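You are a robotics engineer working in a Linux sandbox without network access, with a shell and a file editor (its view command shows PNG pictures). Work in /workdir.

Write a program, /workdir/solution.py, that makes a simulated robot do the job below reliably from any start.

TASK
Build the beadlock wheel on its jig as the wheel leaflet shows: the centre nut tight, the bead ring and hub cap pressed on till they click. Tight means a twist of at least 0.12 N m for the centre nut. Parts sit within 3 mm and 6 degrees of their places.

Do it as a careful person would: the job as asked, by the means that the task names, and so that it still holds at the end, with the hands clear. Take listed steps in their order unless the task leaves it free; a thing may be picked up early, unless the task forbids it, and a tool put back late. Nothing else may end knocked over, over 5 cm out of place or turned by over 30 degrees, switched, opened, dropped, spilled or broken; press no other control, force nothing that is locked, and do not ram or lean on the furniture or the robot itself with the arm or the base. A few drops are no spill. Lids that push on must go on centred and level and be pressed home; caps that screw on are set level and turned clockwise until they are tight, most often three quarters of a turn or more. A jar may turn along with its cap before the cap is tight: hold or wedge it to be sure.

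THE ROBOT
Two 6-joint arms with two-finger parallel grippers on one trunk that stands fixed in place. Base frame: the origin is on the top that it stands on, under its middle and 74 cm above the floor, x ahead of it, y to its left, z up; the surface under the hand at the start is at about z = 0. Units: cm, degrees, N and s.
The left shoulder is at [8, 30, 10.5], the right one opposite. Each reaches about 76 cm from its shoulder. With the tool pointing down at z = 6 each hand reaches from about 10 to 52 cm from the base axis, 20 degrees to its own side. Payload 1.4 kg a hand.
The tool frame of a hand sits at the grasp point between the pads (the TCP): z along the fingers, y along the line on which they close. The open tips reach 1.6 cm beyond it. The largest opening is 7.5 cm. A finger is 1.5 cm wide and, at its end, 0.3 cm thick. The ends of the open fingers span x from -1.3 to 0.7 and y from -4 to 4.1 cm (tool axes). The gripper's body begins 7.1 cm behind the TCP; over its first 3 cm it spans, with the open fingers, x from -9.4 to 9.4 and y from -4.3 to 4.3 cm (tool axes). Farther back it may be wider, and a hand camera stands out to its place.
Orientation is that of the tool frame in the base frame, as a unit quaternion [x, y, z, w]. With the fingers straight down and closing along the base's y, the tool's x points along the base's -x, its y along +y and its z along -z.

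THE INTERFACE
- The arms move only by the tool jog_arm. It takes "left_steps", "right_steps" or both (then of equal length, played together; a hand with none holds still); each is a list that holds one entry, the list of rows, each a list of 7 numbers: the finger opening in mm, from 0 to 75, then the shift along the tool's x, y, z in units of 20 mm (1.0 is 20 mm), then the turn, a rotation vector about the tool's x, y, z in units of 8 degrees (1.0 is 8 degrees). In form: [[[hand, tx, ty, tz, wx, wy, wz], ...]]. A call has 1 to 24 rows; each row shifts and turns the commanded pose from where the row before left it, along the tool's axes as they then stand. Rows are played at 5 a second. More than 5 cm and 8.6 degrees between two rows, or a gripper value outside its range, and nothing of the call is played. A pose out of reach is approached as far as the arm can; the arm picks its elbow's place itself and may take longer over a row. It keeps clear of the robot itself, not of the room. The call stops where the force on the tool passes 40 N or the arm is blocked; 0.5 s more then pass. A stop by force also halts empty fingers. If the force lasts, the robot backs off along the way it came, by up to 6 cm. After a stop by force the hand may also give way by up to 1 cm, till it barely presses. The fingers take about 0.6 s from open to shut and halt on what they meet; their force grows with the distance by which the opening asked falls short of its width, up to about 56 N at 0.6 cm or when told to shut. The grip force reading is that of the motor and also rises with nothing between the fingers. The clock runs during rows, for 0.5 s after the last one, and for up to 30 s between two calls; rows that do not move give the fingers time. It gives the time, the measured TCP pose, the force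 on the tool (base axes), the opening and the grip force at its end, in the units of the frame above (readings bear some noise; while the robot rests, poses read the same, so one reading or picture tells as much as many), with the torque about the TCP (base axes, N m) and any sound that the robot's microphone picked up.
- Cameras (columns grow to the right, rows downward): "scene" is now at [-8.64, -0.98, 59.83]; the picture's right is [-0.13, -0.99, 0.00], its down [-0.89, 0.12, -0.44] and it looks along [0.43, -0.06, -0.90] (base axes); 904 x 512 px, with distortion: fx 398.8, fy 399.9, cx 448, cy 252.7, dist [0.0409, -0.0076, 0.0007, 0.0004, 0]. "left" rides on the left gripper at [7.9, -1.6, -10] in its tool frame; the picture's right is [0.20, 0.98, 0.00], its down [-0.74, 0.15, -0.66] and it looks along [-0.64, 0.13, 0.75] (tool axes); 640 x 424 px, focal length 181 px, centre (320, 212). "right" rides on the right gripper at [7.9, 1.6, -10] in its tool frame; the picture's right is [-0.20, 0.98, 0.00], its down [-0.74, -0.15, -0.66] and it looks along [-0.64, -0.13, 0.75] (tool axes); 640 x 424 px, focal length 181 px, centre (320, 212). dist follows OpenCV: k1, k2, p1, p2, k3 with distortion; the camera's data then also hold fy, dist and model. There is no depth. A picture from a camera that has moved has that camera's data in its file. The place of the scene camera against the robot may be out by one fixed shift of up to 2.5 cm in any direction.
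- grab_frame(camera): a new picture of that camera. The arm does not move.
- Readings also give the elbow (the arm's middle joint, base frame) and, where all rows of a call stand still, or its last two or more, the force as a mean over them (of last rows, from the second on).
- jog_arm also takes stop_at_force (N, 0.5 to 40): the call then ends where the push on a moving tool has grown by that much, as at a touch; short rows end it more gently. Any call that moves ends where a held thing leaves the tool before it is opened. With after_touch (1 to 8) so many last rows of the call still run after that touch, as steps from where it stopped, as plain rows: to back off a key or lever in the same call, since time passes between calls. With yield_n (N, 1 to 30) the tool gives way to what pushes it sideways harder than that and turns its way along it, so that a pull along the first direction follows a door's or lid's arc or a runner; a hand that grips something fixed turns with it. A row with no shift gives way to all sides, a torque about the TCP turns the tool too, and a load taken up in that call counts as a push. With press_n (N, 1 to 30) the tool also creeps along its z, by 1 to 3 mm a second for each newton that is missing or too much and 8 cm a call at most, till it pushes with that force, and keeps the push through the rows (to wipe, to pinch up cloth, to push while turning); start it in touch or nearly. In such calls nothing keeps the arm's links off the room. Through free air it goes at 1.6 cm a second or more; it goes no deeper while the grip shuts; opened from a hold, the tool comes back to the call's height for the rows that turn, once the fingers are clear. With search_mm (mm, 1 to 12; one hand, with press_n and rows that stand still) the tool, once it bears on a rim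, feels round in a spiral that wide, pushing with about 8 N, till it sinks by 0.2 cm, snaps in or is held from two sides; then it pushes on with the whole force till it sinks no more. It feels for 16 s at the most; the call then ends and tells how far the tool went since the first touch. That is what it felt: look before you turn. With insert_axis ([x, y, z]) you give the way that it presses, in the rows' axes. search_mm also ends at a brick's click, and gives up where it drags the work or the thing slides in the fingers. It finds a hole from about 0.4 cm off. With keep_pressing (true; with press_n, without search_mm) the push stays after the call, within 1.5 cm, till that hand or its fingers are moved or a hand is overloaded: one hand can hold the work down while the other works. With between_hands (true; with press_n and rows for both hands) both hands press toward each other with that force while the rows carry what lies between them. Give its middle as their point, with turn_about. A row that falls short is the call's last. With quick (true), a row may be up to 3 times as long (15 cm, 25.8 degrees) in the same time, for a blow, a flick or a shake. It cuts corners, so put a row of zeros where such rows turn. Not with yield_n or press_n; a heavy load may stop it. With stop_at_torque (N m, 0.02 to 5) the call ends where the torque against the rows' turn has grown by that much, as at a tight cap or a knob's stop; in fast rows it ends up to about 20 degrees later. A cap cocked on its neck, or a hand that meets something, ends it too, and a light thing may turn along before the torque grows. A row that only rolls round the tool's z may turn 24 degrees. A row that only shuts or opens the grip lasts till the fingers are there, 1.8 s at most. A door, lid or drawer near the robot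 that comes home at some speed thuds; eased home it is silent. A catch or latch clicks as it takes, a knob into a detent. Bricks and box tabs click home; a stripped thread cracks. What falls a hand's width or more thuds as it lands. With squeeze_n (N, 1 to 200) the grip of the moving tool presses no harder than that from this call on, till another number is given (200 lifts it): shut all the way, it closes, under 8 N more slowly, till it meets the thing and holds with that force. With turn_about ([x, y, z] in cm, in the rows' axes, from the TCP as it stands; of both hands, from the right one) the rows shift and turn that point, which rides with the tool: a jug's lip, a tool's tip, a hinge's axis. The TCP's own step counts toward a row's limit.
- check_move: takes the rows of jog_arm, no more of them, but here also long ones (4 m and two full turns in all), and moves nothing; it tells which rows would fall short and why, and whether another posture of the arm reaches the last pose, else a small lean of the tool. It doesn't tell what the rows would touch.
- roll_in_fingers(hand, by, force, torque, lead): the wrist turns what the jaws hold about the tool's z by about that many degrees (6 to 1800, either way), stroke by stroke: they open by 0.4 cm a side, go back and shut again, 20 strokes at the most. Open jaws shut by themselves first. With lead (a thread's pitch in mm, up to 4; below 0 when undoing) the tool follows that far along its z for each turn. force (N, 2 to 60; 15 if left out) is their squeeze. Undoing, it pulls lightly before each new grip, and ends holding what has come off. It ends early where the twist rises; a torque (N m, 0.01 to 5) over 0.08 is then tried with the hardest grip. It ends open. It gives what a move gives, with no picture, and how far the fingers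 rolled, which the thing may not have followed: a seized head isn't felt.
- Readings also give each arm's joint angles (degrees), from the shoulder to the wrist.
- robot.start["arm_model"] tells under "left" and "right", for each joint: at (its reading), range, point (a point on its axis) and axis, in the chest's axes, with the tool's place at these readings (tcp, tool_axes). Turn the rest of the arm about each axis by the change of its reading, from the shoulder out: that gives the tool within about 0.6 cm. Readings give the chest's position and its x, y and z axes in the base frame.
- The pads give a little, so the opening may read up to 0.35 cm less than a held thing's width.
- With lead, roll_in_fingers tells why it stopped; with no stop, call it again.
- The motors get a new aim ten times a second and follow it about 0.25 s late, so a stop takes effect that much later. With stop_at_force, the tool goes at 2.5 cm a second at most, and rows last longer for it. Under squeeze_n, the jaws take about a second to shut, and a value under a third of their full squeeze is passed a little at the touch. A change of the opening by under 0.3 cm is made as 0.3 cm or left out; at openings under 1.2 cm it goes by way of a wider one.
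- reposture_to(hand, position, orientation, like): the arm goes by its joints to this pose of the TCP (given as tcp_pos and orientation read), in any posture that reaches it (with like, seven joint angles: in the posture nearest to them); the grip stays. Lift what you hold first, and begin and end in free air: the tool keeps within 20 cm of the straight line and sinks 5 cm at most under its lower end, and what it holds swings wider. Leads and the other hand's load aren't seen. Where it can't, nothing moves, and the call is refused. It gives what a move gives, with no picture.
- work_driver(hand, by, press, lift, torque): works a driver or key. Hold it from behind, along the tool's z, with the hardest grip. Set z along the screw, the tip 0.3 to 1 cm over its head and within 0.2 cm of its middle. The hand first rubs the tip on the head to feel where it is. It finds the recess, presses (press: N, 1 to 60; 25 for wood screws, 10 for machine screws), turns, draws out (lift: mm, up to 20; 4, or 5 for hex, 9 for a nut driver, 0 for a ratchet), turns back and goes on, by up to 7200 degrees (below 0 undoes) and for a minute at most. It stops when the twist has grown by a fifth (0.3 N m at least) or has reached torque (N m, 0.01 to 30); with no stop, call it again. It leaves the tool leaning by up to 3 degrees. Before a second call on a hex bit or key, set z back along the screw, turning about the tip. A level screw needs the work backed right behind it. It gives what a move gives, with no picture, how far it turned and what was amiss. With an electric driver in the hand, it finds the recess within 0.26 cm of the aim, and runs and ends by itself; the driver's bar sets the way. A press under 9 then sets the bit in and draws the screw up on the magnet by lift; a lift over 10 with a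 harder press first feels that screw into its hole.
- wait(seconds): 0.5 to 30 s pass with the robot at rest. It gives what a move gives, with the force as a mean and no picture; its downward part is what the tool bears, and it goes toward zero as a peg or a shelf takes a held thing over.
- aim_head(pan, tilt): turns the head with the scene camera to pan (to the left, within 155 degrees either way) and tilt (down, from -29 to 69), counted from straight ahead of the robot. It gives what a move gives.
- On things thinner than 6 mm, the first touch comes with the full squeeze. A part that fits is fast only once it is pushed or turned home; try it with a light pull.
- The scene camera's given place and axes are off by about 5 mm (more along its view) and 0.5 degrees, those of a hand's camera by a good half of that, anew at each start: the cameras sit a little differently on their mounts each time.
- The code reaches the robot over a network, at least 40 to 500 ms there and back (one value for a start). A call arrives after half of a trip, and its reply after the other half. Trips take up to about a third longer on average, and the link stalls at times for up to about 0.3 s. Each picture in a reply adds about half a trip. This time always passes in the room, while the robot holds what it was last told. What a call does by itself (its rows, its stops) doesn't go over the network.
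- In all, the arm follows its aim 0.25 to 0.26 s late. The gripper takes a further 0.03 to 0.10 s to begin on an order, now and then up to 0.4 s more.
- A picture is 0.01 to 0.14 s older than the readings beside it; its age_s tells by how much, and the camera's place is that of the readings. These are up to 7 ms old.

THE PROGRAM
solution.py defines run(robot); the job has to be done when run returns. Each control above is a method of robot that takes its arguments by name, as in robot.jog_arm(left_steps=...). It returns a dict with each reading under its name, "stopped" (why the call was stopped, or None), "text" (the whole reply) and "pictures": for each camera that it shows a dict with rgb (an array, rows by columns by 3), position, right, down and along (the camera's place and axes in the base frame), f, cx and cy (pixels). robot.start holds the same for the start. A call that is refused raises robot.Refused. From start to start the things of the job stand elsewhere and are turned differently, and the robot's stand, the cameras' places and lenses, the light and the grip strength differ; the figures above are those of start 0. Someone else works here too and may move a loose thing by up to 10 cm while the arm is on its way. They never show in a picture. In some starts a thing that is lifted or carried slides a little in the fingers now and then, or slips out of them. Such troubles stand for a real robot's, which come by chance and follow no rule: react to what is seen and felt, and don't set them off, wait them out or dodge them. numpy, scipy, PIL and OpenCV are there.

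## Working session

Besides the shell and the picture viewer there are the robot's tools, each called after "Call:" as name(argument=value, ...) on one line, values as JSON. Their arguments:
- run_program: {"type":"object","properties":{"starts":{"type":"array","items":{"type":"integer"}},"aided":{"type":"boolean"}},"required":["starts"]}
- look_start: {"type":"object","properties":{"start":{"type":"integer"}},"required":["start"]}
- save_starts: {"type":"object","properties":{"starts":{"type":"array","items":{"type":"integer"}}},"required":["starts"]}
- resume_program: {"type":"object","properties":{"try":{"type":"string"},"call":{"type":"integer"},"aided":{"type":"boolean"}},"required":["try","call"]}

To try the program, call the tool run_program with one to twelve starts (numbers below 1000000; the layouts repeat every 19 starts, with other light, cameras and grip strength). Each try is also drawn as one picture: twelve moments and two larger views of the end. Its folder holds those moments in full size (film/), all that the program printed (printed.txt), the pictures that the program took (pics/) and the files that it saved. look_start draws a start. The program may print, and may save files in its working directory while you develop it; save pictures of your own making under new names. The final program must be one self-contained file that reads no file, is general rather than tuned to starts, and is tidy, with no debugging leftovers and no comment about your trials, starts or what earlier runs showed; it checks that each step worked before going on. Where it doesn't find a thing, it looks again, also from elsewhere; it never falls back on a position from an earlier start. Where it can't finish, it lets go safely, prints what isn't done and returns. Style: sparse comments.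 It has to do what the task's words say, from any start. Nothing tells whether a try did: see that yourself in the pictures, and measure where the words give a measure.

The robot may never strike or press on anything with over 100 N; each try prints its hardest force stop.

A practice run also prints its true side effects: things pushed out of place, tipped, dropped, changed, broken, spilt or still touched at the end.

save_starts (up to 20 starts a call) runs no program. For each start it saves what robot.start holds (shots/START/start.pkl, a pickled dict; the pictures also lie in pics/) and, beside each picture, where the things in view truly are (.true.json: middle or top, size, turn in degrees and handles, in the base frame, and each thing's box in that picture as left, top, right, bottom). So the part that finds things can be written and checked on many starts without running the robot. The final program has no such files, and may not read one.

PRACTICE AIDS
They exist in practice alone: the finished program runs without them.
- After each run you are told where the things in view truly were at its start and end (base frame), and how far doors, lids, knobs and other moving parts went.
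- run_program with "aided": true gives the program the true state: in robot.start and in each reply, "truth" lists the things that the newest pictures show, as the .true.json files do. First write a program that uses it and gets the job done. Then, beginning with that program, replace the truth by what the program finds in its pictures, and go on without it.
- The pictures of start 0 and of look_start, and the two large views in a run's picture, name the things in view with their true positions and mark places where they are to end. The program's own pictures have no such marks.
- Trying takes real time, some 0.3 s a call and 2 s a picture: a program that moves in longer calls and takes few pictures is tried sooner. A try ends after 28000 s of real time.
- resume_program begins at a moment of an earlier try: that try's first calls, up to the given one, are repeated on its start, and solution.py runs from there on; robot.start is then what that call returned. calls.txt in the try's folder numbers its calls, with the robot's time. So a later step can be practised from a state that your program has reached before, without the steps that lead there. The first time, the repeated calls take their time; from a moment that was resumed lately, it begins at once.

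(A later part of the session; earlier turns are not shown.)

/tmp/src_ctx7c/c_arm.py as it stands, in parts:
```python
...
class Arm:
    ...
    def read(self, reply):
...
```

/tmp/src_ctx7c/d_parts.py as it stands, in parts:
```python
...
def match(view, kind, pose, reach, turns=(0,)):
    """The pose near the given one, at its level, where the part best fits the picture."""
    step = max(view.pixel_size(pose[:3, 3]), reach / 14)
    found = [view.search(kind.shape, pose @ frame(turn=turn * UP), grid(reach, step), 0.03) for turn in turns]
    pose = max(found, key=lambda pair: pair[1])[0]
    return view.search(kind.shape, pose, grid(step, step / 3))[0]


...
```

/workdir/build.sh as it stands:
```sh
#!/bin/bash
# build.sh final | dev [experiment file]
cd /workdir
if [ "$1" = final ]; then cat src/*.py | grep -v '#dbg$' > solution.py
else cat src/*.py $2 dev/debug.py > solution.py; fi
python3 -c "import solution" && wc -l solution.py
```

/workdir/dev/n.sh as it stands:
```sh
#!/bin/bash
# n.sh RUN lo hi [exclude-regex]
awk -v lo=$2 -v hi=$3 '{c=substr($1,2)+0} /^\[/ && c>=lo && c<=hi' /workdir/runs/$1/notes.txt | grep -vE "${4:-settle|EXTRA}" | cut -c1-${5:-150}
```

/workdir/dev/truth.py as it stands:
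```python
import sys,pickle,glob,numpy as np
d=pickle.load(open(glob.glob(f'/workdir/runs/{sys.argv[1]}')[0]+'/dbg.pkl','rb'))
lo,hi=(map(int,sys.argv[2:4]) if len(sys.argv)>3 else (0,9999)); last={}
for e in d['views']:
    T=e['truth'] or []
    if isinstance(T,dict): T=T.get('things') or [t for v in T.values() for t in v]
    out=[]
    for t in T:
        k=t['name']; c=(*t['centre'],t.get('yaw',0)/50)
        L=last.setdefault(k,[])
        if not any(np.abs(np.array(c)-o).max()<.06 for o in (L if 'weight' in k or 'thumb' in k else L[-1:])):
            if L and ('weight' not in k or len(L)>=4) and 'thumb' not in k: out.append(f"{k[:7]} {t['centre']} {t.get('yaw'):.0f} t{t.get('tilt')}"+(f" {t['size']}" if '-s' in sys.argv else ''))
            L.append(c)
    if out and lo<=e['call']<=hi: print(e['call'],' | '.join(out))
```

Call:
run_program(starts=[100,101,102,103,104,105])

```text
start 100: the program ran to its end; ended at 844 s after 451 calls; force stops 0; side effects: none; picture: runs/041_start100/film.png
truly, at the start (base frame, cm): rear rim half middle [10.7, -1.3, 3.3], turned -31.0 degrees; brass weight middle [24.0, -17.7, 1.1], turned 97.0 degrees; brass weight middle [17.3, -4.7, 1.1], turned -91.0 degrees; brass weight middle [13.7, 8.1, 1.1], turned -61.0 degrees; brass weight middle [35.1, -21.3, 1.1], turned 2.0 degrees; inner ring middle [2.4, 10.2, 1.3], turned 131.0 degrees; crawler tyre middle [37.3, 21.2, 2.0], turned -104.0 degrees; front rim half middle [40.4, 7.7, 1.0], turned 140.0 degrees; bead ring middle [16.1, -12.6, 0.5], turned 40.0 degrees; centre nut middle [35.1, -7.7, 0.5], turned 102.0 degrees; hub cap middle [38.1, 1.0, 0.6], turned 91.0 degrees; thumb nut middle [37.2, 36.9, 0.6], turned -90.0 degrees; thumb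 nut middle [37.2, 41.9, 0.6], turned -90.0 degrees; scrap tray middle [25.2, 37.9, 1.1], turned -90.0 degrees; gearbox cover middle [36.7, 52.4, 1.7], turned -90.0 degrees; gearbox leaflet middle [58.1, 53.4, 13.3], turned -90.0 degrees
truly, at the end (base frame, cm): rear rim half middle [24.2, 3.9, 5.5], turned 1.0 degrees; brass weight middle [25.2, 5.0, 4.0], turned 149.0 degrees; brass weight middle [23.1, 2.9, 4.0], turned 50.0 degrees; inner ring middle [24.1, 3.9, 3.8], turned 129.0 degrees; crawler tyre middle [24.1, 4.0, 4.5], turned -135.0 degrees; front rim half middle [24.1, 3.9, 6.1], turned 151.0 degrees; bead ring middle [24.1, 3.9, 6.9], turned 83.0 degrees; centre nut middle [24.2, 3.9, 7.6], turned 52.0 degrees; hub cap middle [24.2, 3.9, 8.8], turned -1.0 degrees; scrap tray middle [25.2, 37.9, 1.1], turned -90.0 degrees; thumb nut middle [37.2, 36.9, 0.6], turned -90.0 degrees; thumb nut middle [37.2, 41.9, 0.6], turned -90.0 degrees; gearbox cover middle [36.7, 52.4, 1.7], turned -90.0 degrees; gearbox leaflet middle [58.1, 53.4, 13.3], turned -90.0 degrees
The wheel is built.

start 101: the program ran to its end; ended at 896 s after 589 calls; force stops 0; side effects: none; picture: runs/041_start101/film.png
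truly, at the start (base frame, cm): rear rim half middle [18.5, 16.5, 3.3], turned 40.0 degrees; brass weight middle [31.4, -1.3, 1.1], turned -33.0 degrees; brass weight middle [19.6, -8.9, 1.1], turned 163.0 degrees; brass weight middle [13.5, -13.0, 1.1], turned -103.0 degrees; brass weight middle [6.1, -15.3, 1.1], turned -5.0 degrees; inner ring middle [37.9, 24.4, 1.3], turned -14.0 degrees; crawler tyre middle [35.9, 12.6, 2.0], turned 91.0 degrees; front rim half middle [41.4, -1.5, 1.0], turned 3.0 degrees; bead ring middle [33.9, -16.1, 0.5], turned -107.0 degrees; centre nut middle [19.5, 8.7, 0.5], turned 55.0 degrees; hub cap middle [14.3, -1.0, 0.6], turned -112.0 degrees; thumb nut middle [37.2, 31.9, 0.6], turned -90.0 degrees; thumb nut middle [37.2, 36.9, 0.6], turned -90.0 degrees; scrap tray middle [25.2, 32.9, 1.1], turned -90.0 degrees; gearbox cover middle [36.7, 47.4, 1.7], turned -90.0 degrees; gearbox leaflet middle [58.1, 48.4, 13.3], turned -90.0 degrees
truly, at the end (base frame, cm): rear rim half middle [24.2, -1.1, 5.5], turned 0.0 degrees; brass weight middle [25.2, -0.1, 4.0], turned 2.0 degrees; brass weight middle [23.1, -2.2, 4.0], turned -53.0 degrees; inner ring middle [24.1, -1.2, 3.8], turned -58.0 degrees; crawler tyre middle [24.1, -1.2, 4.5], turned 62.0 degrees; front rim half middle [24.1, -1.2, 6.1], turned 8.0 degrees; bead ring middle [24.1, -1.2, 7.0], turned -92.0 degrees; centre nut middle [24.2, -1.1, 7.6], turned -37.0 degrees; hub cap middle [24.2, -1.1, 8.9], turned 99.0 degrees; scrap tray middle [25.2, 32.9, 1.1], turned -90.0 degrees; thumb nut middle [37.2, 31.9, 0.6], turned -90.0 degrees; thumb nut middle [37.2, 36.9, 0.6], turned -90.0 degrees; gearbox cover middle [36.7, 47.4, 1.7], turned -90.0 degrees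; gearbox leaflet middle [58.1, 48.4, 13.3], turned -90.0 degrees; output gear middle [32.2, 65.4, 0.9], turned -90.0 degrees
The wheel is built.

start 102: the program ran to its end; ended at 993 s after 450 calls; force stops 0; side effects: none; picture: runs/041_start102/film.png
truly, at the start (base frame, cm): rear rim half middle [15.0, 2.8, 3.3], turned 175.0 degrees; brass weight middle [14.9, 13.7, 1.1], turned 70.0 degrees; brass weight middle [31.9, -14.2, 1.1], turned 148.0 degrees; brass weight middle [41.2, -23.2, 1.1], turned 163.0 degrees; brass weight middle [29.9, -7.2, 1.1], turned -114.0 degrees; inner ring middle [37.8, 8.5, 1.3], turned -155.0 degrees; crawler tyre middle [40.0, 21.3, 2.0], turned 10.0 degrees; front rim half middle [48.1, 6.2, 1.0], turned -150.0 degrees; bead ring middle [44.9, -7.5, 0.5], turned 125.0 degrees; centre nut middle [19.2, -12.3, 0.5], turned 93.0 degrees; hub cap middle [25.8, -22.3, 0.6], turned 49.0 degrees; thumb nut middle [42.2, 36.9, 0.6], turned -90.0 degrees; thumb nut middle [42.2, 41.9, 0.6], turned -90.0 degrees; scrap tray middle [30.2, 37.9, 1.1], turned -90.0 degrees; gearbox cover middle [41.7, 52.4, 1.7], turned -90.0 degrees; gearbox leaflet middle [63.1, 53.4, 13.3], turned -90.0 degrees
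truly, at the end (base frame, cm): rear rim half middle [29.2, 3.9, 5.5], turned 180.0 degrees; brass weight middle [28.2, 2.9, 4.0], turned 148.0 degrees; brass weight middle [30.2, 5.0, 4.0], turned -107.0 degrees; inner ring middle [29.2, 3.9, 3.8], turned -169.0 degrees; crawler tyre middle [29.2, 3.9, 4.5], turned 27.0 degrees; front rim half middle [29.2, 3.9, 6.1], turned -177.0 degrees; bead ring middle [29.2, 3.9, 7.0], turned 140.0 degrees; centre nut middle [29.2, 3.9, 7.6], turned 87.0 degrees; hub cap middle [29.2, 3.9, 8.8], turned 125.0 degrees; scrap tray middle [30.2, 37.9, 1.1], turned -90.0 degrees; thumb nut middle [42.2, 36.9, 0.6], turned -90.0 degrees; thumb nut middle [42.2, 41.9, 0.6], turned -90.0 degrees; gearbox cover middle [41.7, 52.4, 1.7], turned -90.0 degrees
The wheel is built.

start 103: the program ran to its end; ended at 931 s after 430 calls; force stops 0; side effects: none; picture: runs/041_start103/film.png
truly, at the start (base frame, cm): rear rim half middle [25.9, 24.2, 3.3], turned -49.0 degrees; brass weight middle [50.3, 2.9, 1.1], turned 28.0 degrees; brass weight middle [12.2, -0.4, 1.1], turned 123.0 degrees; brass weight middle [33.8, -5.5, 1.1], turned 169.0 degrees; brass weight middle [48.6, -17.3, 1.1], turned -1.0 degrees; inner ring middle [15.4, 9.5, 1.3], turned 115.0 degrees; crawler tyre middle [38.4, 23.8, 2.0], turned 180.0 degrees; front rim half middle [30.2, 12.1, 1.0], turned 12.0 degrees; bead ring middle [32.4, -24.0, 0.5], turned 144.0 degrees; centre nut middle [19.4, -3.3, 0.5], turned -57.0 degrees; hub cap middle [18.5, 0.7, 0.6], turned 24.0 degrees; thumb nut middle [42.2, 36.9, 0.6], turned -90.0 degrees; thumb nut middle [42.2, 41.9, 0.6], turned -90.0 degrees; scrap tray middle [30.2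, 37.9, 1.1], turned -90.0 degrees; gearbox cover middle [41.7, 52.4, 1.7], turned -90.0 degrees; gearbox leaflet middle [63.1, 53.4, 13.3], turned -90.0 degrees
truly, at the end (base frame, cm): brass weight middle [28.1, 2.8, 4.0], turned 173.0 degrees; brass weight middle [30.2, 4.9, 4.0], turned 27.0 degrees; inner ring middle [29.2, 3.8, 3.8], turned 114.0 degrees; crawler tyre middle [29.2, 3.7, 4.5], turned -179.0 degrees; front rim half middle [29.2, 3.8, 6.1], turned 1.0 degrees; bead ring middle [29.2, 3.8, 7.0], turned -172.0 degrees; centre nut middle [29.2, 3.9, 7.6], turned 26.0 degrees; hub cap middle [29.2, 3.9, 8.8], turned 40.0 degrees; scrap tray middle [30.2, 37.9, 1.1], turned -90.0 degrees; thumb nut middle [42.2, 36.9, 0.6], turned -90.0 degrees; gearbox cover middle [41.7, 52.4, 1.7], turned -90.0 degrees
The wheel is built.

start 104: the program ran to its end; ended at 911 s after 459 calls; force stops 0; side effects: none; picture: runs/041_start104/film.png
truly, at the start (base frame, cm): rear rim half middle [26.0, -10.9, 3.3], turned 85.0 degrees; brass weight middle [17.5, -2.9, 1.1], turned -66.0 degrees; brass weight middle [23.4, -23.3, 1.1], turned -5.0 degrees; brass weight middle [44.3, 3.2, 1.1], turned -98.0 degrees; brass weight middle [27.0, -24.3, 1.1], turned 167.0 degrees; inner ring middle [14.8, 3.2, 1.3], turned 135.0 degrees; crawler tyre middle [43.7, 23.2, 2.0], turned 51.0 degrees; front rim half middle [44.9, -20.3, 1.0], turned -36.0 degrees; bead ring middle [17.2, 16.8, 0.5], turned -4.0 degrees; centre nut middle [39.3, -12.3, 0.5], turned 58.0 degrees; hub cap middle [47.8, -8.9, 0.6], turned 109.0 degrees; thumb nut middle [42.2, 36.9, 0.6], turned -90.0 degrees; thumb nut middle [42.2, 41.9, 0.6], turned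 -90.0 degrees; scrap tray middle [30.2, 37.9, 1.1], turned -90.0 degrees; gearbox cover middle [41.7, 52.4, 1.7], turned -90.0 degrees; gearbox leaflet middle [63.1, 53.4, 13.3], turned -90.0 degrees
truly, at the end (base frame, cm): rear rim half middle [29.2, 3.9, 5.5], turned 90.0 degrees; brass weight middle [30.3, 5.0, 4.0], turned 76.0 degrees; inner ring middle [29.3, 4.0, 3.8], turned 165.0 degrees; crawler tyre middle [29.3, 4.0, 4.5], turned 22.0 degrees; front rim half middle [29.3, 4.0, 6.1], turned 27.0 degrees; bead ring middle [29.3, 4.0, 7.0], turned -49.0 degrees; centre nut middle [29.2, 3.9, 7.6], turned 73.0 degrees; hub cap middle [29.2, 3.9, 8.8], turned 142.0 degrees; scrap tray middle [30.2, 37.9, 1.1], turned -90.0 degrees; thumb nut middle [42.2, 36.9, 0.6], turned -90.0 degrees; gearbox cover middle [41.7, 52.4, 1.7], turned -90.0 degrees
The wheel is built.

start 105: the program ran to its end; ended at 889 s after 428 calls; force stops 0; side effects: none; picture: runs/041_start105/film.png
truly, at the start (base frame, cm): rear rim half middle [17.2, 0.9, 3.3], turned -71.0 degrees; brass weight middle [14.3, -25.6, 1.1], turned -47.0 degrees; brass weight middle [46.6, -3.8, 1.1], turned -40.0 degrees; brass weight middle [24.2, -8.9, 1.1], turned 65.0 degrees; brass weight middle [33.1, -30.6, 1.1], turned -144.0 degrees; inner ring middle [27.5, 13.1, 1.3], turned 59.0 degrees; crawler tyre middle [41.8, 16.7, 2.0], turned 134.0 degrees; front rim half middle [16.8, 14.5, 1.0], turned 151.0 degrees; bead ring middle [32.1, -13.8, 0.5], turned -132.0 degrees; centre nut middle [37.8, 0.5, 0.5], turned 42.0 degrees; hub cap middle [41.5, -14.5, 0.6], turned -2.0 degrees; thumb nut middle [42.2, 31.9, 0.6], turned -90.0 degrees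; thumb nut middle [42.2, 36.9, 0.6], turned -90.0 degrees; scrap tray middle [30.2, 32.9, 1.1], turned -90.0 degrees; gearbox cover middle [41.7, 47.4, 1.7], turned -90.0 degrees; gearbox leaflet middle [63.1, 48.4, 13.3], turned -90.0 degrees
truly, at the end (base frame, cm): rear rim half middle [29.2, -1.1, 5.5], turned -90.0 degrees; brass weight middle [28.2, 0.0, 4.0], turned -117.0 degrees; brass weight middle [28.2, -2.1, 4.0], turned -27.0 degrees; brass weight middle [30.3, -2.1, 4.0], turned 172.0 degrees; inner ring middle [29.2, -1.1, 3.8], turned 28.0 degrees; crawler tyre middle [29.3, -1.1, 4.5], turned 162.0 degrees; front rim half middle [29.3, -1.1, 6.1], turned 81.0 degrees; bead ring middle [29.3, -1.1, 7.0], turned -102.0 degrees; centre nut middle [29.2, -1.1, 7.6], turned 47.0 degrees; hub cap middle [29.2, -1.1, 8.9], turned 28.0 degrees; scrap tray middle [30.2, 32.9, 1.1], turned -90.0 degrees; thumb nut middle [42.2, 31.9, 0.6], turned -90.0 degrees; thumb nut middle [42.2, 36.9, 0.6], turned -90.0 degrees; gearbox cover middle [41.7, 47.4, 1.7], turned -90.0 degrees; output gear middle [37.2, 65.4, 0.9], turned -90.0 degrees; gearbox leaflet middle [63.1, 48.4, 13.3], turned -90.0 degrees
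The wheel is built.
```

View /workdir/runs/041_start101/film.png

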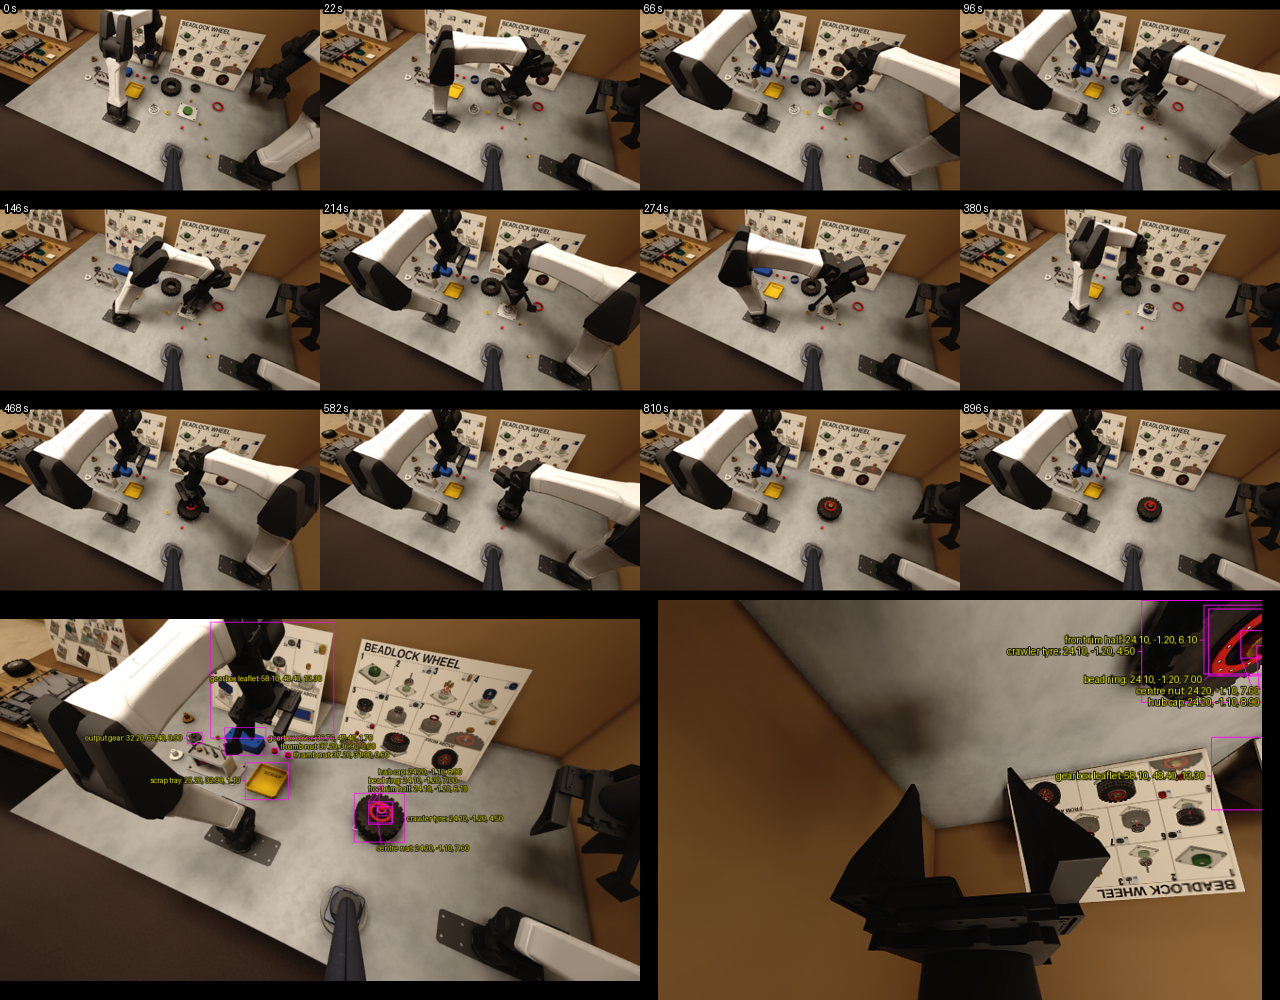

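```bash
cd /workdir && cp solution.py /tmp/solution_041.py && ls runs/041_start101 runs/041_start101/film && tail -30 runs/041_start101/calls.txt; for s in 100 101 102 103 104 105; do cat runs/041_start$s/printed.txt; done
```

```text
runs/041_start101:
calls.txt
film
film.png
pics
printed.txt
solution.py

runs/041_start101/film:
00_0s.png
01_22s.png
02_66s.png
03_96s.png
04_146s.png
05_214s.png
06_274s.png
07_380s.png
08_468s.png
09_582s.png
10_810s.png
11_896s.png
560 842.6 s grab_frame
561 844.8 s jog_arm
562 846.7 s jog_arm
563 848.7 s jog_arm
564 850.7 s jog_arm
565 852.6 s jog_arm
566 854.0 s jog_arm
567 854.8 s jog_arm
568 855.9 s jog_arm
569 857.7 s jog_arm
570 858.4 s jog_arm
571 860.2 s jog_arm
572 860.3 s grab_frame
573 865.9 s jog_arm
574 871.3 s jog_arm
575 871.3 s grab_frame
576 872.2 s jog_arm
577 875.0 s jog_arm
578 877.0 s jog_arm
579 878.9 s jog_arm
580 880.5 s jog_arm
581 881.8 s jog_arm
582 883.2 s jog_arm
583 884.8 s jog_arm
584 885.5 s jog_arm
585 886.7 s jog_arm
586 888.1 s jog_arm
587 888.8 s jog_arm
588 890.2 s jog_arm
589 895.6 s jog_arm
The wheel is built.
The wheel is built.
The wheel is built.
The wheel is built.
The wheel is built.
The wheel is built.
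```

```bash
cd /workdir && grep -v jog_arm runs/041_start101/calls.txt | tail -32 | tr '\n' ';'; ls runs/041_start101/pics | tail -24 | tr '\n' ' '; echo; grep -v jog_arm runs/041_start105/calls.txt | tail -16 | tr '\n' ';'
```

```text
388 506.6 s grab_frame;389 506.9 s check_move;390 507.0 s check_move;399 520.8 s grab_frame;403 529.6 s grab_frame;415 546.8 s grab_frame;417 551.4 s grab_frame;527 810.4 s check_move;528 810.5 s check_move;529 810.6 s check_move;530 810.7 s check_move;531 810.9 s check_move;532 811.0 s check_move;533 811.1 s check_move;534 811.2 s check_move;535 811.6 s check_move;536 811.7 s check_move;537 811.9 s check_move;538 811.9 s check_move;541 820.0 s grab_frame;542 820.3 s check_move;543 820.4 s check_move;544 820.6 s check_move;545 820.7 s check_move;546 820.9 s check_move;547 820.9 s check_move;548 821.1 s check_move;549 821.2 s check_move;555 828.9 s grab_frame;560 842.6 s grab_frame;572 860.3 s grab_frame;575 871.3 s grab_frame;407_right.json 407_right.png 409_right.json 409_right.png 426_right.json 426_right.png 438_right.json 438_right.png 442_right.json 442_right.png 454_right.json 454_right.png 457_right.json 457_right.png 588_right.json 588_right.png 602_right.json 602_right.png 607_right.json 607_right.png 620_right.json 620_right.png 623_left.json 623_left.png 
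225 437.9 s grab_frame;239 463.9 s grab_frame;243 476.7 s grab_frame;248 483.3 s grab_frame;251 490.3 s grab_frame;260 503.4 s grab_frame;262 507.2 s grab_frame;277 538.9 s grab_frame;283 547.8 s grab_frame;286 554.7 s grab_frame;295 567.5 s grab_frame;299 579.9 s grab_frame;406 848.8 s grab_frame;412 857.5 s grab_frame;415 864.4 s grab_frame;427 883.6 s grab_frame;
```

View /workdir/runs/041_start101/film/10_810s.png

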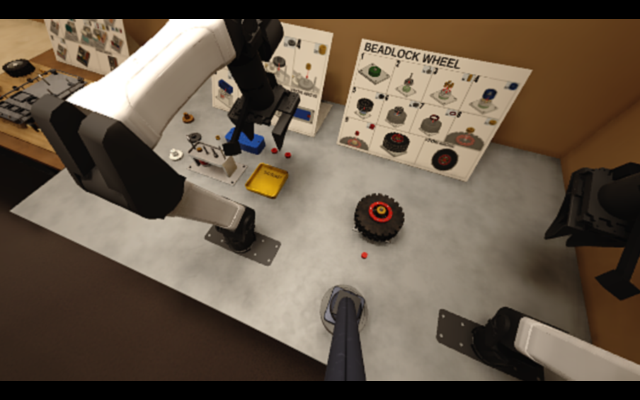

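```bash
cd /workdir && cat exp/drop2.py && cat dev/debug.py && cat resume.sh dev/r.sh
```

```text
SEED=7; CHANCE=dict(re=0,br=1,ty=1,fr=.5,be=0,ce=0,hu=0); CHANCE['in']=1

_play=Arm.play; DROPPED=set(); RNG=[]
def _drop(self, aims, **o):
    p=self.load
    if not RNG: RNG.append(np.random.default_rng(int(abs(sum(self.robot.start['left_tcp_pos']))*100)+globals().get('SEED',0)))
    if p is not None and len(aims)>9 and p.kind.name not in DROPPED and 'RESUME' not in globals():
        DROPPED.add(p.kind.name); k=RNG[0].integers(4,len(aims)-4)
        if RNG[0].random()<globals().get('CHANCE',{}).get(p.kind.name[:2],.6):
            _play(self,aims[:k]); self.opening=min(self.gap+.9,7.5)
            try: _play(self,aims[k:k+2])
            except Stopped: pass
            _play(self,[self.joints]*3); self.opening=0; _play(self,[self.joints]*5)
            raise Stopped(f'TESTDROP {p.kind.name} {self.pose[:3,3]}')
    return _play(self,aims,**o)
Arm.play=_drop


import pickle, time, traceback
np.set_printoptions(precision=2, suppress=True, linewidth=200)
DBG = dict(notes=[], tiles=[], views=[], trace=[], calls=0, states={})
def note(*a):
    DBG['notes'].append(f"[{DBG['calls']}] " + ' '.join(f'{x:.2f}' if isinstance(x, (float, np.floating)) else str(x) for x in a))
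def overlay(view, items, size=500, box=None, pad=8, gamma=.6):
    pix = [view.edges(s, p, gap=2)[1] for s, p in items]
    if box is None:
        a = np.vstack(pix[:2] + [view.project(items[0][1][None, :3, 3])]); c = (a.min(0) + a.max(0)) / 2; h = max((a.max(0) - a.min(0)).max() / 2 + pad, 28)
    else: c, h = np.array(box[:2]), box[2]
    k = size / 2 / h; M = np.array([[k, 0, size / 2 - k * c[0]], [0, k, size / 2 - k * c[1]]])
    im = cv2.warpAffine(view.image, M, (size, size), flags=cv2.INTER_CUBIC); im = (255 * (np.clip(im, 0, 255) / 255) ** gamma).astype('u1')[..., ::-1].copy()
    for px, col in zip(pix, [(255, 255, 0), (255, 0, 255), (0, 255, 0), (0, 0, 255)] * 9):
        for u in px: cv2.circle(im, tuple(np.round((u - c) * k + size / 2).astype(int).tolist()), int(size > 330), col, -1)
    return im
def label(im, t):
    cv2.putText(im, t, (3, 14), 0, 0.45, (0, 0, 0), 3); cv2.putText(im, t, (3, 14), 0, 0.45, (0, 255, 255), 1); return im
def sheet(ims, cols, out):
    ims = list(ims)
    while len(ims) % cols: ims.append(ims[0] * 0)
    cv2.imwrite(out, np.vstack([np.hstack(ims[i:i + cols]) for i in range(0, len(ims), cols)]))
def tile(view, items, text):
    DBG['tiles'].append((DBG['calls'], text, cv2.imencode('.png', label(overlay(view, items, 300), f"{DBG['calls']} {text}"))[1]))
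def keep(arm, view):
    view.call = DBG['calls']
    DBG['views'].append(dict(call=DBG['calls'], pic=DBG['pic'], pose=view.pose, side=arm and arm.side, tool=arm and arm.pose, gap=arm and arm.gap, grip=arm and arm.grip, truth=DBG.get('truth')))
    return view
def trace(arm, rows, options):
    DBG['trace'].append((DBG['calls'], arm.side, rows, arm.aim, arm.joints, 0, arm.force, arm.torque, arm.pose, arm.gap))
def checkpoint(job, name):
    note('=====', name)
    import io
    class P(pickle.Pickler):
        def persistent_id(s, o):
            if isinstance(o, Spy): return 'robot'
            if isinstance(o, type) and o.__name__ in ('Job', 'Arm', 'Room', 'Thing', 'Shape', 'Kinematics', 'Bench', 'Handling', 'Fastening', 'Wheel', 'Part'): return o.__name__
            if isinstance(o, Kind): return 'K' + str(KINDS.index(o))
    f = io.BytesIO(); P(f).dump(job); DBG['states'][DBG['calls']] = f.getvalue()
def restore(robot, blob):
    import io
    class U(pickle.Unpickler):
        def persistent_load(s, i): return robot if i == 'robot' else globals()[i] if i in globals() else KINDS[int(i[1:])]
    job = U(io.BytesIO(blob)).load()
    for t in job.room.things:
        if getattr(t, 'kind', None): t.shape = t.kind.shape
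    return job
class Spy:
    def __init__(s, robot): s.robot, s.start, s.Refused = robot, robot.start, robot.Refused
    def __getattr__(s, name):
        def call(**k):
            DBG['calls'] += 1
            r = getattr(s.robot, name)(**k)
            if r.get('pictures'):
                p = dict(list(r['pictures'].values())[0]); p['rgb'] = cv2.imencode('.png', np.ascontiguousarray(p['rgb']))[1]; DBG['pic'] = p; DBG['truth'] = r.get('truth')
            extra = {a: b for a, b in r.items() if a not in s.start and a not in ('truth',) and 'mean' not in a and 'joints allow' not in a and a != 'taken'}
            if extra and name != 'check_move': note('EXTRA', name, extra)
            return r
        return call
_run = run
def run(robot):
    t = time.process_time()
    if 'RESUME' in globals():
        DBG['calls'] = RESUME_AT; Job.__init__ = lambda s, r: s.__dict__.update(restore(r, RESUME).__dict__)
    try: _run(Spy(robot))
    except Exception: print(traceback.format_exc()[-900:]); note(traceback.format_exc())
    print('calls', DBG['calls'], 'pics', len(DBG['views']), 'cpu', round(time.process_time() - t))
    open('notes.txt', 'w').write('\n'.join(DBG['notes']) + '\n')
    pickle.dump(DBG, open('dbg.pkl', 'wb'))
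#!/bin/bash
# resume.sh TRY CALL [exp]: dev build that resumes from a checkpoint
cd /workdir; python3 - "$@" <<'P'
import sys,pickle
d=pickle.load(open(f'runs/{sys.argv[1]}/dbg.pkl','rb')); c=int(sys.argv[2])
open('/tmp/res.py','w').write((open(sys.argv[3]).read() if len(sys.argv)>3 else '')+f"\nRESUME={d['states'][c]!r}\nRESUME_AT={c}\n")
P
./build.sh dev /tmp/res.py
#!/bin/bash
# r.sh RUN lo hi [include-regex]: notes merged with truth changes
( ./n.sh $1 $2 $3 'settle|EXTRA|check' ${W:-125} | grep -E "${4:-TROUBLE|located|gripped|put down|seated|STOP|plan}"; python3 truth.py $1 $2 $3 | grep -v "wheel l" | sed -E 's/^([0-9]+) /[\1]      T /' | cut -c1-${W:-125} ) | sort -s -t'[' -k2,2n | sed -E 's/ +/ /g'
```

```bash
cd /workdir && cat > dev/t.py <<'E'
import glob,re,collections
C=collections.Counter(); n=0; per=[]
for f in sorted(glob.glob('/workdir/runs/0[23]*/notes.txt')):
    t=open(f).read()
    if 'TESTDROP' in t or '===== find the jig' not in t or 'hub cap' not in t: continue
    n+=1; step=None; ev=[]
    for l in t.split('\n'):
        m=re.match(r'\[(\d+)\] ===== (.*)',l)
        if m and m[2]!='again': step=m[2]
        if 'TROUBLE' in l:
            k='left' if 'left the tool' in l or 'slipped' in l else 'slid' if 'slid' in l else l.split('TROUBLE')[1][:40]
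            C[step,k]+=1; ev.append(step.split(' the ')[-1][:5]+':'+k.strip()[:18])
    print(f.split('/')[-2],*ev[:8])
print(n)
E
python3 dev/t.py
```

```text
029_start10 brass:slid brass:slid brass:slid brass:slid brass:the brass weight d brass:the brass weight w brass:the brass weight w
029_start11 inner:slid hub c:slid
029_start13 brass:slid brass:slid brass:the brass weight i
029_start18 brass:slid brass:slid brass:slid centr:the centre nut is 
029_start5 bead :the bead ring woul
029_start9
035_start19
035_start21 tyre:slid
035_start22
035_start25 brass:the brass weight i brass:the brass weight i brass:the brass weight i brass:the brass weight i brass:the brass weight i brass:the brass weight i brass:the brass weight i brass:the brass weight i
035_start29 tyre:left front:left
036_start20 brass:left tyre:left
036_start25 bead :a move is out of t
036_start30
036_start32
036_start35
036_start37 tyre:the tyre is not wh
037_start23
037_start24
037_start26 tyre:left tyre:left tyre:left
037_start27
037_start31
037_start33
037_start34 inner:slid inner:left tyre:slid
037_start36 brass:left
25
```

```bash
cd /workdir && sed -i "1s/.*/SEED=11; CHANCE=dict(re=.4,br=0,ty=0,fr=0,be=.8,ce=1,hu=1); CHANCE['in']=0/" exp/drop2.py && ./build.sh dev exp/drop2.py
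```

```text
2012 solution.py
```

Call:
run_program(starts=[42,43,44,45,46,48], aided=true)

```text
start 42: the program ran to its end; ended at 2539 s after 1009 calls; force stops 1, the hardest at 40 N; side effects: none; picture: runs/042_start42/film.png
truly, at the start (base frame, cm): rear rim half middle [16.8, -18.3, 3.3], turned -143.0 degrees; brass weight middle [36.7, -10.8, 1.1], turned 14.0 degrees; brass weight middle [41.0, -13.5, 1.1], turned -80.0 degrees; brass weight middle [29.3, 7.8, 1.1], turned -10.0 degrees; brass weight middle [22.4, 8.5, 1.1], turned -174.0 degrees; inner ring middle [4.7, 10.9, 1.3], turned -80.0 degrees; crawler tyre middle [39.0, 4.3, 2.0], turned -173.0 degrees; front rim half middle [22.3, -31.4, 1.0], turned 86.0 degrees; bead ring middle [33.7, 20.1, 0.5], turned 139.0 degrees; centre nut middle [29.6, -17.8, 0.5], turned 65.0 degrees; hub cap middle [32.4, -13.6, 0.6], turned 43.0 degrees; thumb nut middle [37.2, 31.9, 0.6], turned -90.0 degrees; thumb nut middle [37.2, 36.9, 0.6], turned -90.0 degrees; scrap tray middle [25.2, 32.9, 1.1], turned -90.0 degrees; gearbox cover middle [36.7, 47.4, 1.7], turned -90.0 degrees; gearbox leaflet middle [58.1, 48.4, 13.3], turned -90.0 degrees
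truly, at the end (base frame, cm): rear rim half middle [24.2, -1.1, 5.5], turned -90.0 degrees; crawler tyre middle [24.1, -1.1, 4.5], turned 171.0 degrees; front rim half middle [24.2, -1.1, 6.1], turned -93.0 degrees; bead ring middle [24.2, -1.1, 7.0], turned -161.0 degrees; centre nut middle [24.2, -1.1, 7.6], turned 63.0 degrees; hub cap middle [22.9, -2.5, 8.1], turned 31.0 degrees; scrap tray middle [25.2, 32.9, 1.1], turned -90.0 degrees; thumb nut middle [37.2, 31.9, 0.6], turned -86.0 degrees; thumb nut middle [37.5, 36.8, 0.6], turned -86.0 degrees; gearbox cover middle [36.7, 47.4, 1.7], turned -90.0 degrees; gearbox leaflet middle [58.1, 48.4, 13.3], turned -90.0 degrees; wheel leaflet middle [57.5, -5.8, 13.3], turned -89.0 degrees
Trouble: the front rim half is not where it was.
Trouble: TESTDROP bead ring [22.84 -1.13 11.9 ].
Trouble: TESTDROP centre nut [24.01 -2.41 12.79].
Trouble: TESTDROP hub cap [23.03 -0.87 12.71].
Trouble: the hub cap is not between the fingers.
Trouble: stopped in row 4 (right hand): the force on the tool passed its limit at 40 N (the readings are from after the stop); the commanded pose is now the measured one.
Trouble: the hub cap did not click.
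Trouble: the hub cap is not between the fingers.
Trouble: the hub cap is not between the fingers.
Trouble: the hub cap is not between the fingers.
Trouble: the hub cap is not between the fingers.
Trouble: the hub cap is not between the fingers.
Not done: fit the hub cap, press the hub cap home.
calls 1009 pics 224 cpu 536

start 43: the program ran to its end; ended at 2330 s after 976 calls; force stops 0; side effects: none; picture: runs/042_start43/film.png
truly, at the start (base frame, cm): rear rim half middle [10.7, -1.3, 3.3], turned -31.0 degrees; brass weight middle [24.0, -17.7, 1.1], turned 97.0 degrees; brass weight middle [17.3, -4.7, 1.1], turned -91.0 degrees; brass weight middle [13.7, 8.1, 1.1], turned -61.0 degrees; brass weight middle [35.1, -21.3, 1.1], turned 2.0 degrees; inner ring middle [2.4, 10.2, 1.3], turned 131.0 degrees; crawler tyre middle [37.3, 21.2, 2.0], turned -104.0 degrees; front rim half middle [40.4, 7.7, 1.0], turned 140.0 degrees; bead ring middle [16.1, -12.6, 0.5], turned 40.0 degrees; centre nut middle [35.1, -7.7, 0.5], turned 102.0 degrees; hub cap middle [38.1, 1.0, 0.6], turned 91.0 degrees; thumb nut middle [37.2, 36.9, 0.6], turned -90.0 degrees; thumb nut middle [37.2, 41.9, 0.6], turned -90.0 degrees; scrap tray middle [25.2, 37.9, 1.1], turned -90.0 degrees; gearbox cover middle [36.7, 52.4, 1.7], turned -90.0 degrees; gearbox leaflet middle [58.1, 53.4, 13.3], turned -90.0 degrees
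truly, at the end (base frame, cm): rear rim half middle [24.2, 3.9, 5.5], turned -90.0 degrees; brass weight middle [25.2, 5.0, 4.0], turned 149.0 degrees; inner ring middle [24.2, 3.9, 3.8], turned 144.0 degrees; crawler tyre middle [24.3, 3.9, 4.5], turned -135.0 degrees; front rim half middle [24.2, 3.9, 6.1], turned -140.0 degrees; bead ring middle [24.2, 3.9, 7.0], turned 61.0 degrees; centre nut middle [24.2, 3.9, 7.6], turned 138.0 degrees; hub cap middle [31.4, 22.3, 0.6], turned -31.0 degrees; scrap tray middle [25.2, 37.9, 1.1], turned -90.0 degrees; thumb nut middle [37.2, 36.9, 0.6], turned -90.0 degrees; thumb nut middle [37.2, 41.9, 0.6], turned -90.0 degrees; gearbox cover middle [36.7, 52.4, 1.7], turned -90.0 degrees; gearbox leaflet middle [58.1, 53.4, 13.3], turned -90.0 degrees; output gear middle [32.2, 70.4, 0.9], turned -90.0 degrees
Trouble: the rear rim half is not between the fingers.
Trouble: TESTDROP bead ring [24.19  3.42 12.55].
Trouble: the bead ring is not between the fingers.
Trouble: the bead ring did not click.
Trouble: TESTDROP centre nut [30.28 -1.75 10.38].
Trouble: TESTDROP hub cap [30.14  0.68  9.87].
Trouble: the hub cap would not go into its place.
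Trouble: the hub cap would not go into its place.
Trouble: the hub cap would not go into its place.
Trouble: the hub cap would not go into its place.
Trouble: the hub cap would not go into its place.
Trouble: the hub cap would not go into its place.
Not done: fit the hub cap, press the hub cap home.
calls 976 pics 151 cpu 241

start 44: the program ran to its end; ended at 1406 s after 783 calls; force stops 0; side effects: none; picture: runs/042_start44/film.png
truly, at the start (base frame, cm): rear rim half middle [18.5, 16.5, 3.3], turned 40.0 degrees; brass weight middle [31.4, -1.3, 1.1], turned -33.0 degrees; brass weight middle [19.6, -8.9, 1.1], turned 163.0 degrees; brass weight middle [13.5, -13.0, 1.1], turned -103.0 degrees; brass weight middle [6.1, -15.3, 1.1], turned -5.0 degrees; inner ring middle [37.9, 24.4, 1.3], turned -14.0 degrees; crawler tyre middle [35.9, 12.6, 2.0], turned 91.0 degrees; front rim half middle [41.4, -1.5, 1.0], turned 3.0 degrees; bead ring middle [33.9, -16.1, 0.5], turned -107.0 degrees; centre nut middle [19.5, 8.7, 0.5], turned 55.0 degrees; hub cap middle [14.3, -1.0, 0.6], turned -112.0 degrees; thumb nut middle [37.2, 31.9, 0.6], turned -90.0 degrees; thumb nut middle [37.2, 36.9, 0.6], turned -90.0 degrees; scrap tray middle [25.2, 32.9, 1.1], turned -90.0 degrees; gearbox cover middle [36.7, 47.4, 1.7], turned -90.0 degrees; gearbox leaflet middle [58.1, 48.4, 13.3], turned -90.0 degrees
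truly, at the end (base frame, cm): rear rim half middle [24.2, -1.1, 5.5], turned -91.0 degrees; inner ring middle [24.2, -1.1, 3.8], turned -59.0 degrees; crawler tyre middle [24.2, -1.1, 4.5], turned 105.0 degrees; front rim half middle [24.3, -1.0, 6.1], turned -31.0 degrees; bead ring middle [24.4, -1.1, 7.3], turned -171.0 degrees; centre nut middle [19.5, 8.7, 0.5], turned 55.0 degrees; hub cap middle [14.3, -1.0, 0.6], turned -112.0 degrees; scrap tray middle [25.2, 32.9, 1.1], turned -90.0 degrees; thumb nut middle [37.2, 31.9, 0.6], turned -90.0 degrees; thumb nut middle [37.2, 36.9, 0.6], turned -90.0 degrees; gearbox cover middle [36.7, 47.4, 1.7], turned -90.0 degrees; gearbox leaflet middle [58.1, 48.4, 13.3], turned -90.0 degrees; output gear middle [32.2, 65.4, 0.9], turned -90.0 degrees
Trouble: TESTDROP rear rim half [24.31 -0.22  6.1 ].
Trouble: right hand out of reach, approached as far as the arm can.
Trouble: TESTDROP bead ring [27.33 -2.89 12.48].
Trouble: the bead ring did not click.
Trouble: the bead ring is not between the fingers.
Trouble: the bead ring is not between the fingers.
Trouble: the bead ring is not between the fingers.
Trouble: the bead ring is not between the fingers.
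Trouble: stopped in row 2 (left hand): the held thing left the tool; the commanded pose is now the measured one.
Trouble: the bead ring is not where it was.
Trouble: the bead ring did not click.
Not done: fit the bead ring, press the bead ring home, fit the centre nut, tighten the centre nut, fit the hub cap, press the hub cap home.
calls 783 pics 118 cpu 354

start 45: the program ran to its end; ended at 2895 s after 1017 calls; force stops 0; side effects: none; picture: runs/042_start45/film.png
truly, at the start (base frame, cm): rear rim half middle [15.0, 2.8, 3.3], turned 175.0 degrees; brass weight middle [14.9, 13.7, 1.1], turned 70.0 degrees; brass weight middle [31.9, -14.2, 1.1], turned 148.0 degrees; brass weight middle [41.2, -23.2, 1.1], turned 163.0 degrees; brass weight middle [29.9, -7.2, 1.1], turned -114.0 degrees; inner ring middle [37.8, 8.5, 1.3], turned -155.0 degrees; crawler tyre middle [40.0, 21.3, 2.0], turned 10.0 degrees; front rim half middle [48.1, 6.2, 1.0], turned -150.0 degrees; bead ring middle [44.9, -7.5, 0.5], turned 125.0 degrees; centre nut middle [19.2, -12.3, 0.5], turned 93.0 degrees; hub cap middle [25.8, -22.3, 0.6], turned 49.0 degrees; thumb nut middle [42.2, 36.9, 0.6], turned -90.0 degrees; thumb nut middle [42.2, 41.9, 0.6], turned -90.0 degrees; scrap tray middle [30.2, 37.9, 1.1], turned -90.0 degrees; gearbox cover middle [41.7, 52.4, 1.7], turned -90.0 degrees; gearbox leaflet middle [63.1, 53.4, 13.3], turned -90.0 degrees
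truly, at the end (base frame, cm): crawler tyre middle [29.2, 3.9, 4.5], turned 20.0 degrees; front rim half middle [29.3, 3.9, 6.1], turned -175.0 degrees; bead ring middle [29.3, 3.9, 7.0], turned 161.0 degrees; centre nut middle [29.2, 3.9, 7.6], turned 81.0 degrees; hub cap middle [29.2, 3.7, 8.9], turned 127.0 degrees; scrap tray middle [30.2, 37.9, 1.1], turned -90.0 degrees; thumb nut middle [42.2, 36.7, 0.6], turned -88.0 degrees; thumb nut middle [42.2, 41.7, 0.6], turned -89.0 degrees; gearbox cover middle [41.7, 52.4, 1.7], turned -90.0 degrees
Trouble: TESTDROP bead ring [38.12 -0.33  9.6 ].
Trouble: TESTDROP centre nut [29.97  2.24 12.36].
Trouble: TESTDROP hub cap [30.6   3.57 11.5 ].
Trouble: the hub cap is not where it was.
Trouble: the hub cap is not between the fingers.
Trouble: the hub cap is not between the fingers.
Trouble: the hub cap is not between the fingers.
Trouble: the hub cap is not between the fingers.
Trouble: the hub cap is not between the fingers.
Trouble: the hub cap is not between the fingers.
Trouble: the hub cap is not between the fingers.
Not done: fit the hub cap, press the hub cap home.
calls 1017 pics 287 cpu 770

start 46: the program ran to its end; ended at 1214 s after 516 calls; force stops 0; side effects: none; picture: runs/042_start46/film.png
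truly, at the start (base frame, cm): rear rim half middle [25.9, 24.2, 3.3], turned -49.0 degrees; brass weight middle [50.3, 2.9, 1.1], turned 28.0 degrees; brass weight middle [12.2, -0.4, 1.1], turned 123.0 degrees; brass weight middle [33.8, -5.5, 1.1], turned 169.0 degrees; brass weight middle [48.6, -17.3, 1.1], turned -1.0 degrees; inner ring middle [15.4, 9.5, 1.3], turned 115.0 degrees; crawler tyre middle [38.4, 23.8, 2.0], turned 180.0 degrees; front rim half middle [30.2, 12.1, 1.0], turned 12.0 degrees; bead ring middle [32.4, -24.0, 0.5], turned 144.0 degrees; centre nut middle [19.4, -3.3, 0.5], turned -57.0 degrees; hub cap middle [18.5, 0.7, 0.6], turned 24.0 degrees; thumb nut middle [42.2, 36.9, 0.6], turned -90.0 degrees; thumb nut middle [42.2, 41.9, 0.6], turned -90.0 degrees; scrap tray middle [30.2, 37.9, 1.1], turned -90.0 degrees; gearbox cover middle [41.7, 52.4, 1.7], turned -90.0 degrees; gearbox leaflet middle [63.1, 53.4, 13.3], turned -90.0 degrees
truly, at the end (base frame, cm): rear rim half middle [29.2, 3.9, 5.5], turned -91.0 degrees; crawler tyre middle [29.3, 4.0, 4.5], turned 178.0 degrees; front rim half middle [29.3, 3.9, 6.1], turned -2.0 degrees; bead ring middle [30.1, 4.4, 7.2], turned -143.0 degrees; centre nut middle [19.4, -3.3, 0.5], turned -57.0 degrees; hub cap middle [18.5, 0.7, 0.6], turned 24.0 degrees; scrap tray middle [30.2, 37.9, 1.1], turned -90.0 degrees; thumb nut middle [42.2, 36.9, 0.6], turned -90.0 degrees; gearbox cover middle [41.7, 52.4, 1.7], turned -90.0 degrees
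Trouble: stopped in row 8 (right hand): the held thing left the tool; the commanded pose is now the measured one.
Trouble: TESTDROP bead ring [31.37  1.34 12.54].
Trouble: the bead ring is not between the fingers.
Trouble: the bead ring did not click.
Trouble: the bead ring is not between the fingers.
Trouble: the bead ring is not between the fingers.
Trouble: the bead ring is not between the fingers.
Trouble: the bead ring is not between the fingers.
Trouble: the bead ring is not between the fingers.
Trouble: the bead ring is not between the fingers.
Not done: fit the bead ring, press the bead ring home, fit the centre nut, tighten the centre nut, fit the hub cap, press the hub cap home.
calls 516 pics 112 cpu 330

start 48: the program ran to its end; ended at 1133 s after 496 calls; force stops 0; side effects: none; picture: runs/042_start48/film.png
truly, at the start (base frame, cm): rear rim half middle [17.2, 0.9, 3.3], turned -71.0 degrees; brass weight middle [14.3, -25.6, 1.1], turned -47.0 degrees; brass weight middle [46.6, -3.8, 1.1], turned -40.0 degrees; brass weight middle [24.2, -8.9, 1.1], turned 65.0 degrees; brass weight middle [33.1, -30.6, 1.1], turned -144.0 degrees; inner ring middle [27.5, 13.1, 1.3], turned 59.0 degrees; crawler tyre middle [41.8, 16.7, 2.0], turned 134.0 degrees; front rim half middle [16.8, 14.5, 1.0], turned 151.0 degrees; bead ring middle [32.1, -13.8, 0.5], turned -132.0 degrees; centre nut middle [37.8, 0.5, 0.5], turned 42.0 degrees; hub cap middle [41.5, -14.5, 0.6], turned -2.0 degrees; thumb nut middle [42.2, 31.9, 0.6], turned -90.0 degrees; thumb nut middle [42.2, 36.9, 0.6], turned -90.0 degrees; scrap tray middle [30.2, 32.9, 1.1], turned -90.0 degrees; gearbox cover middle [41.7, 47.4, 1.7], turned -90.0 degrees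; gearbox leaflet middle [63.1, 48.4, 13.3], turned -90.0 degrees
truly, at the end (base frame, cm): rear rim half middle [29.2, -1.1, 5.5], turned -179.0 degrees; inner ring middle [29.2, -1.2, 3.8], turned 46.0 degrees; crawler tyre middle [29.3, -1.2, 4.5], turned 150.0 degrees; front rim half middle [29.2, -1.2, 6.1], turned 90.0 degrees; bead ring middle [29.2, -1.2, 7.0], turned -115.0 degrees; centre nut middle [30.6, -1.1, 7.7], turned 100.0 degrees; hub cap middle [41.5, -14.5, 0.6], turned -2.0 degrees; scrap tray middle [30.2, 32.9, 1.1], turned -90.0 degrees; thumb nut middle [42.2, 31.9, 0.6], turned -90.0 degrees; thumb nut middle [42.2, 36.9, 0.6], turned -90.0 degrees; gearbox cover middle [41.7, 47.4, 1.7], turned -90.0 degrees; output gear middle [37.2, 65.4, 0.9], turned -90.0 degrees; gearbox leaflet middle [63.1, 48.4, 13.3], turned -90.0 degrees
Trouble: TESTDROP rear rim half [29.51 -0.89  6.06].
Trouble: TESTDROP centre nut [29.36 -1.03 12.65].
Trouble: the centre nut was not found.
Trouble: the centre nut was not found.
Not done: fit the centre nut, tighten the centre nut, fit the hub cap, press the hub cap home.
calls 496 pics 131 cpu 231
```

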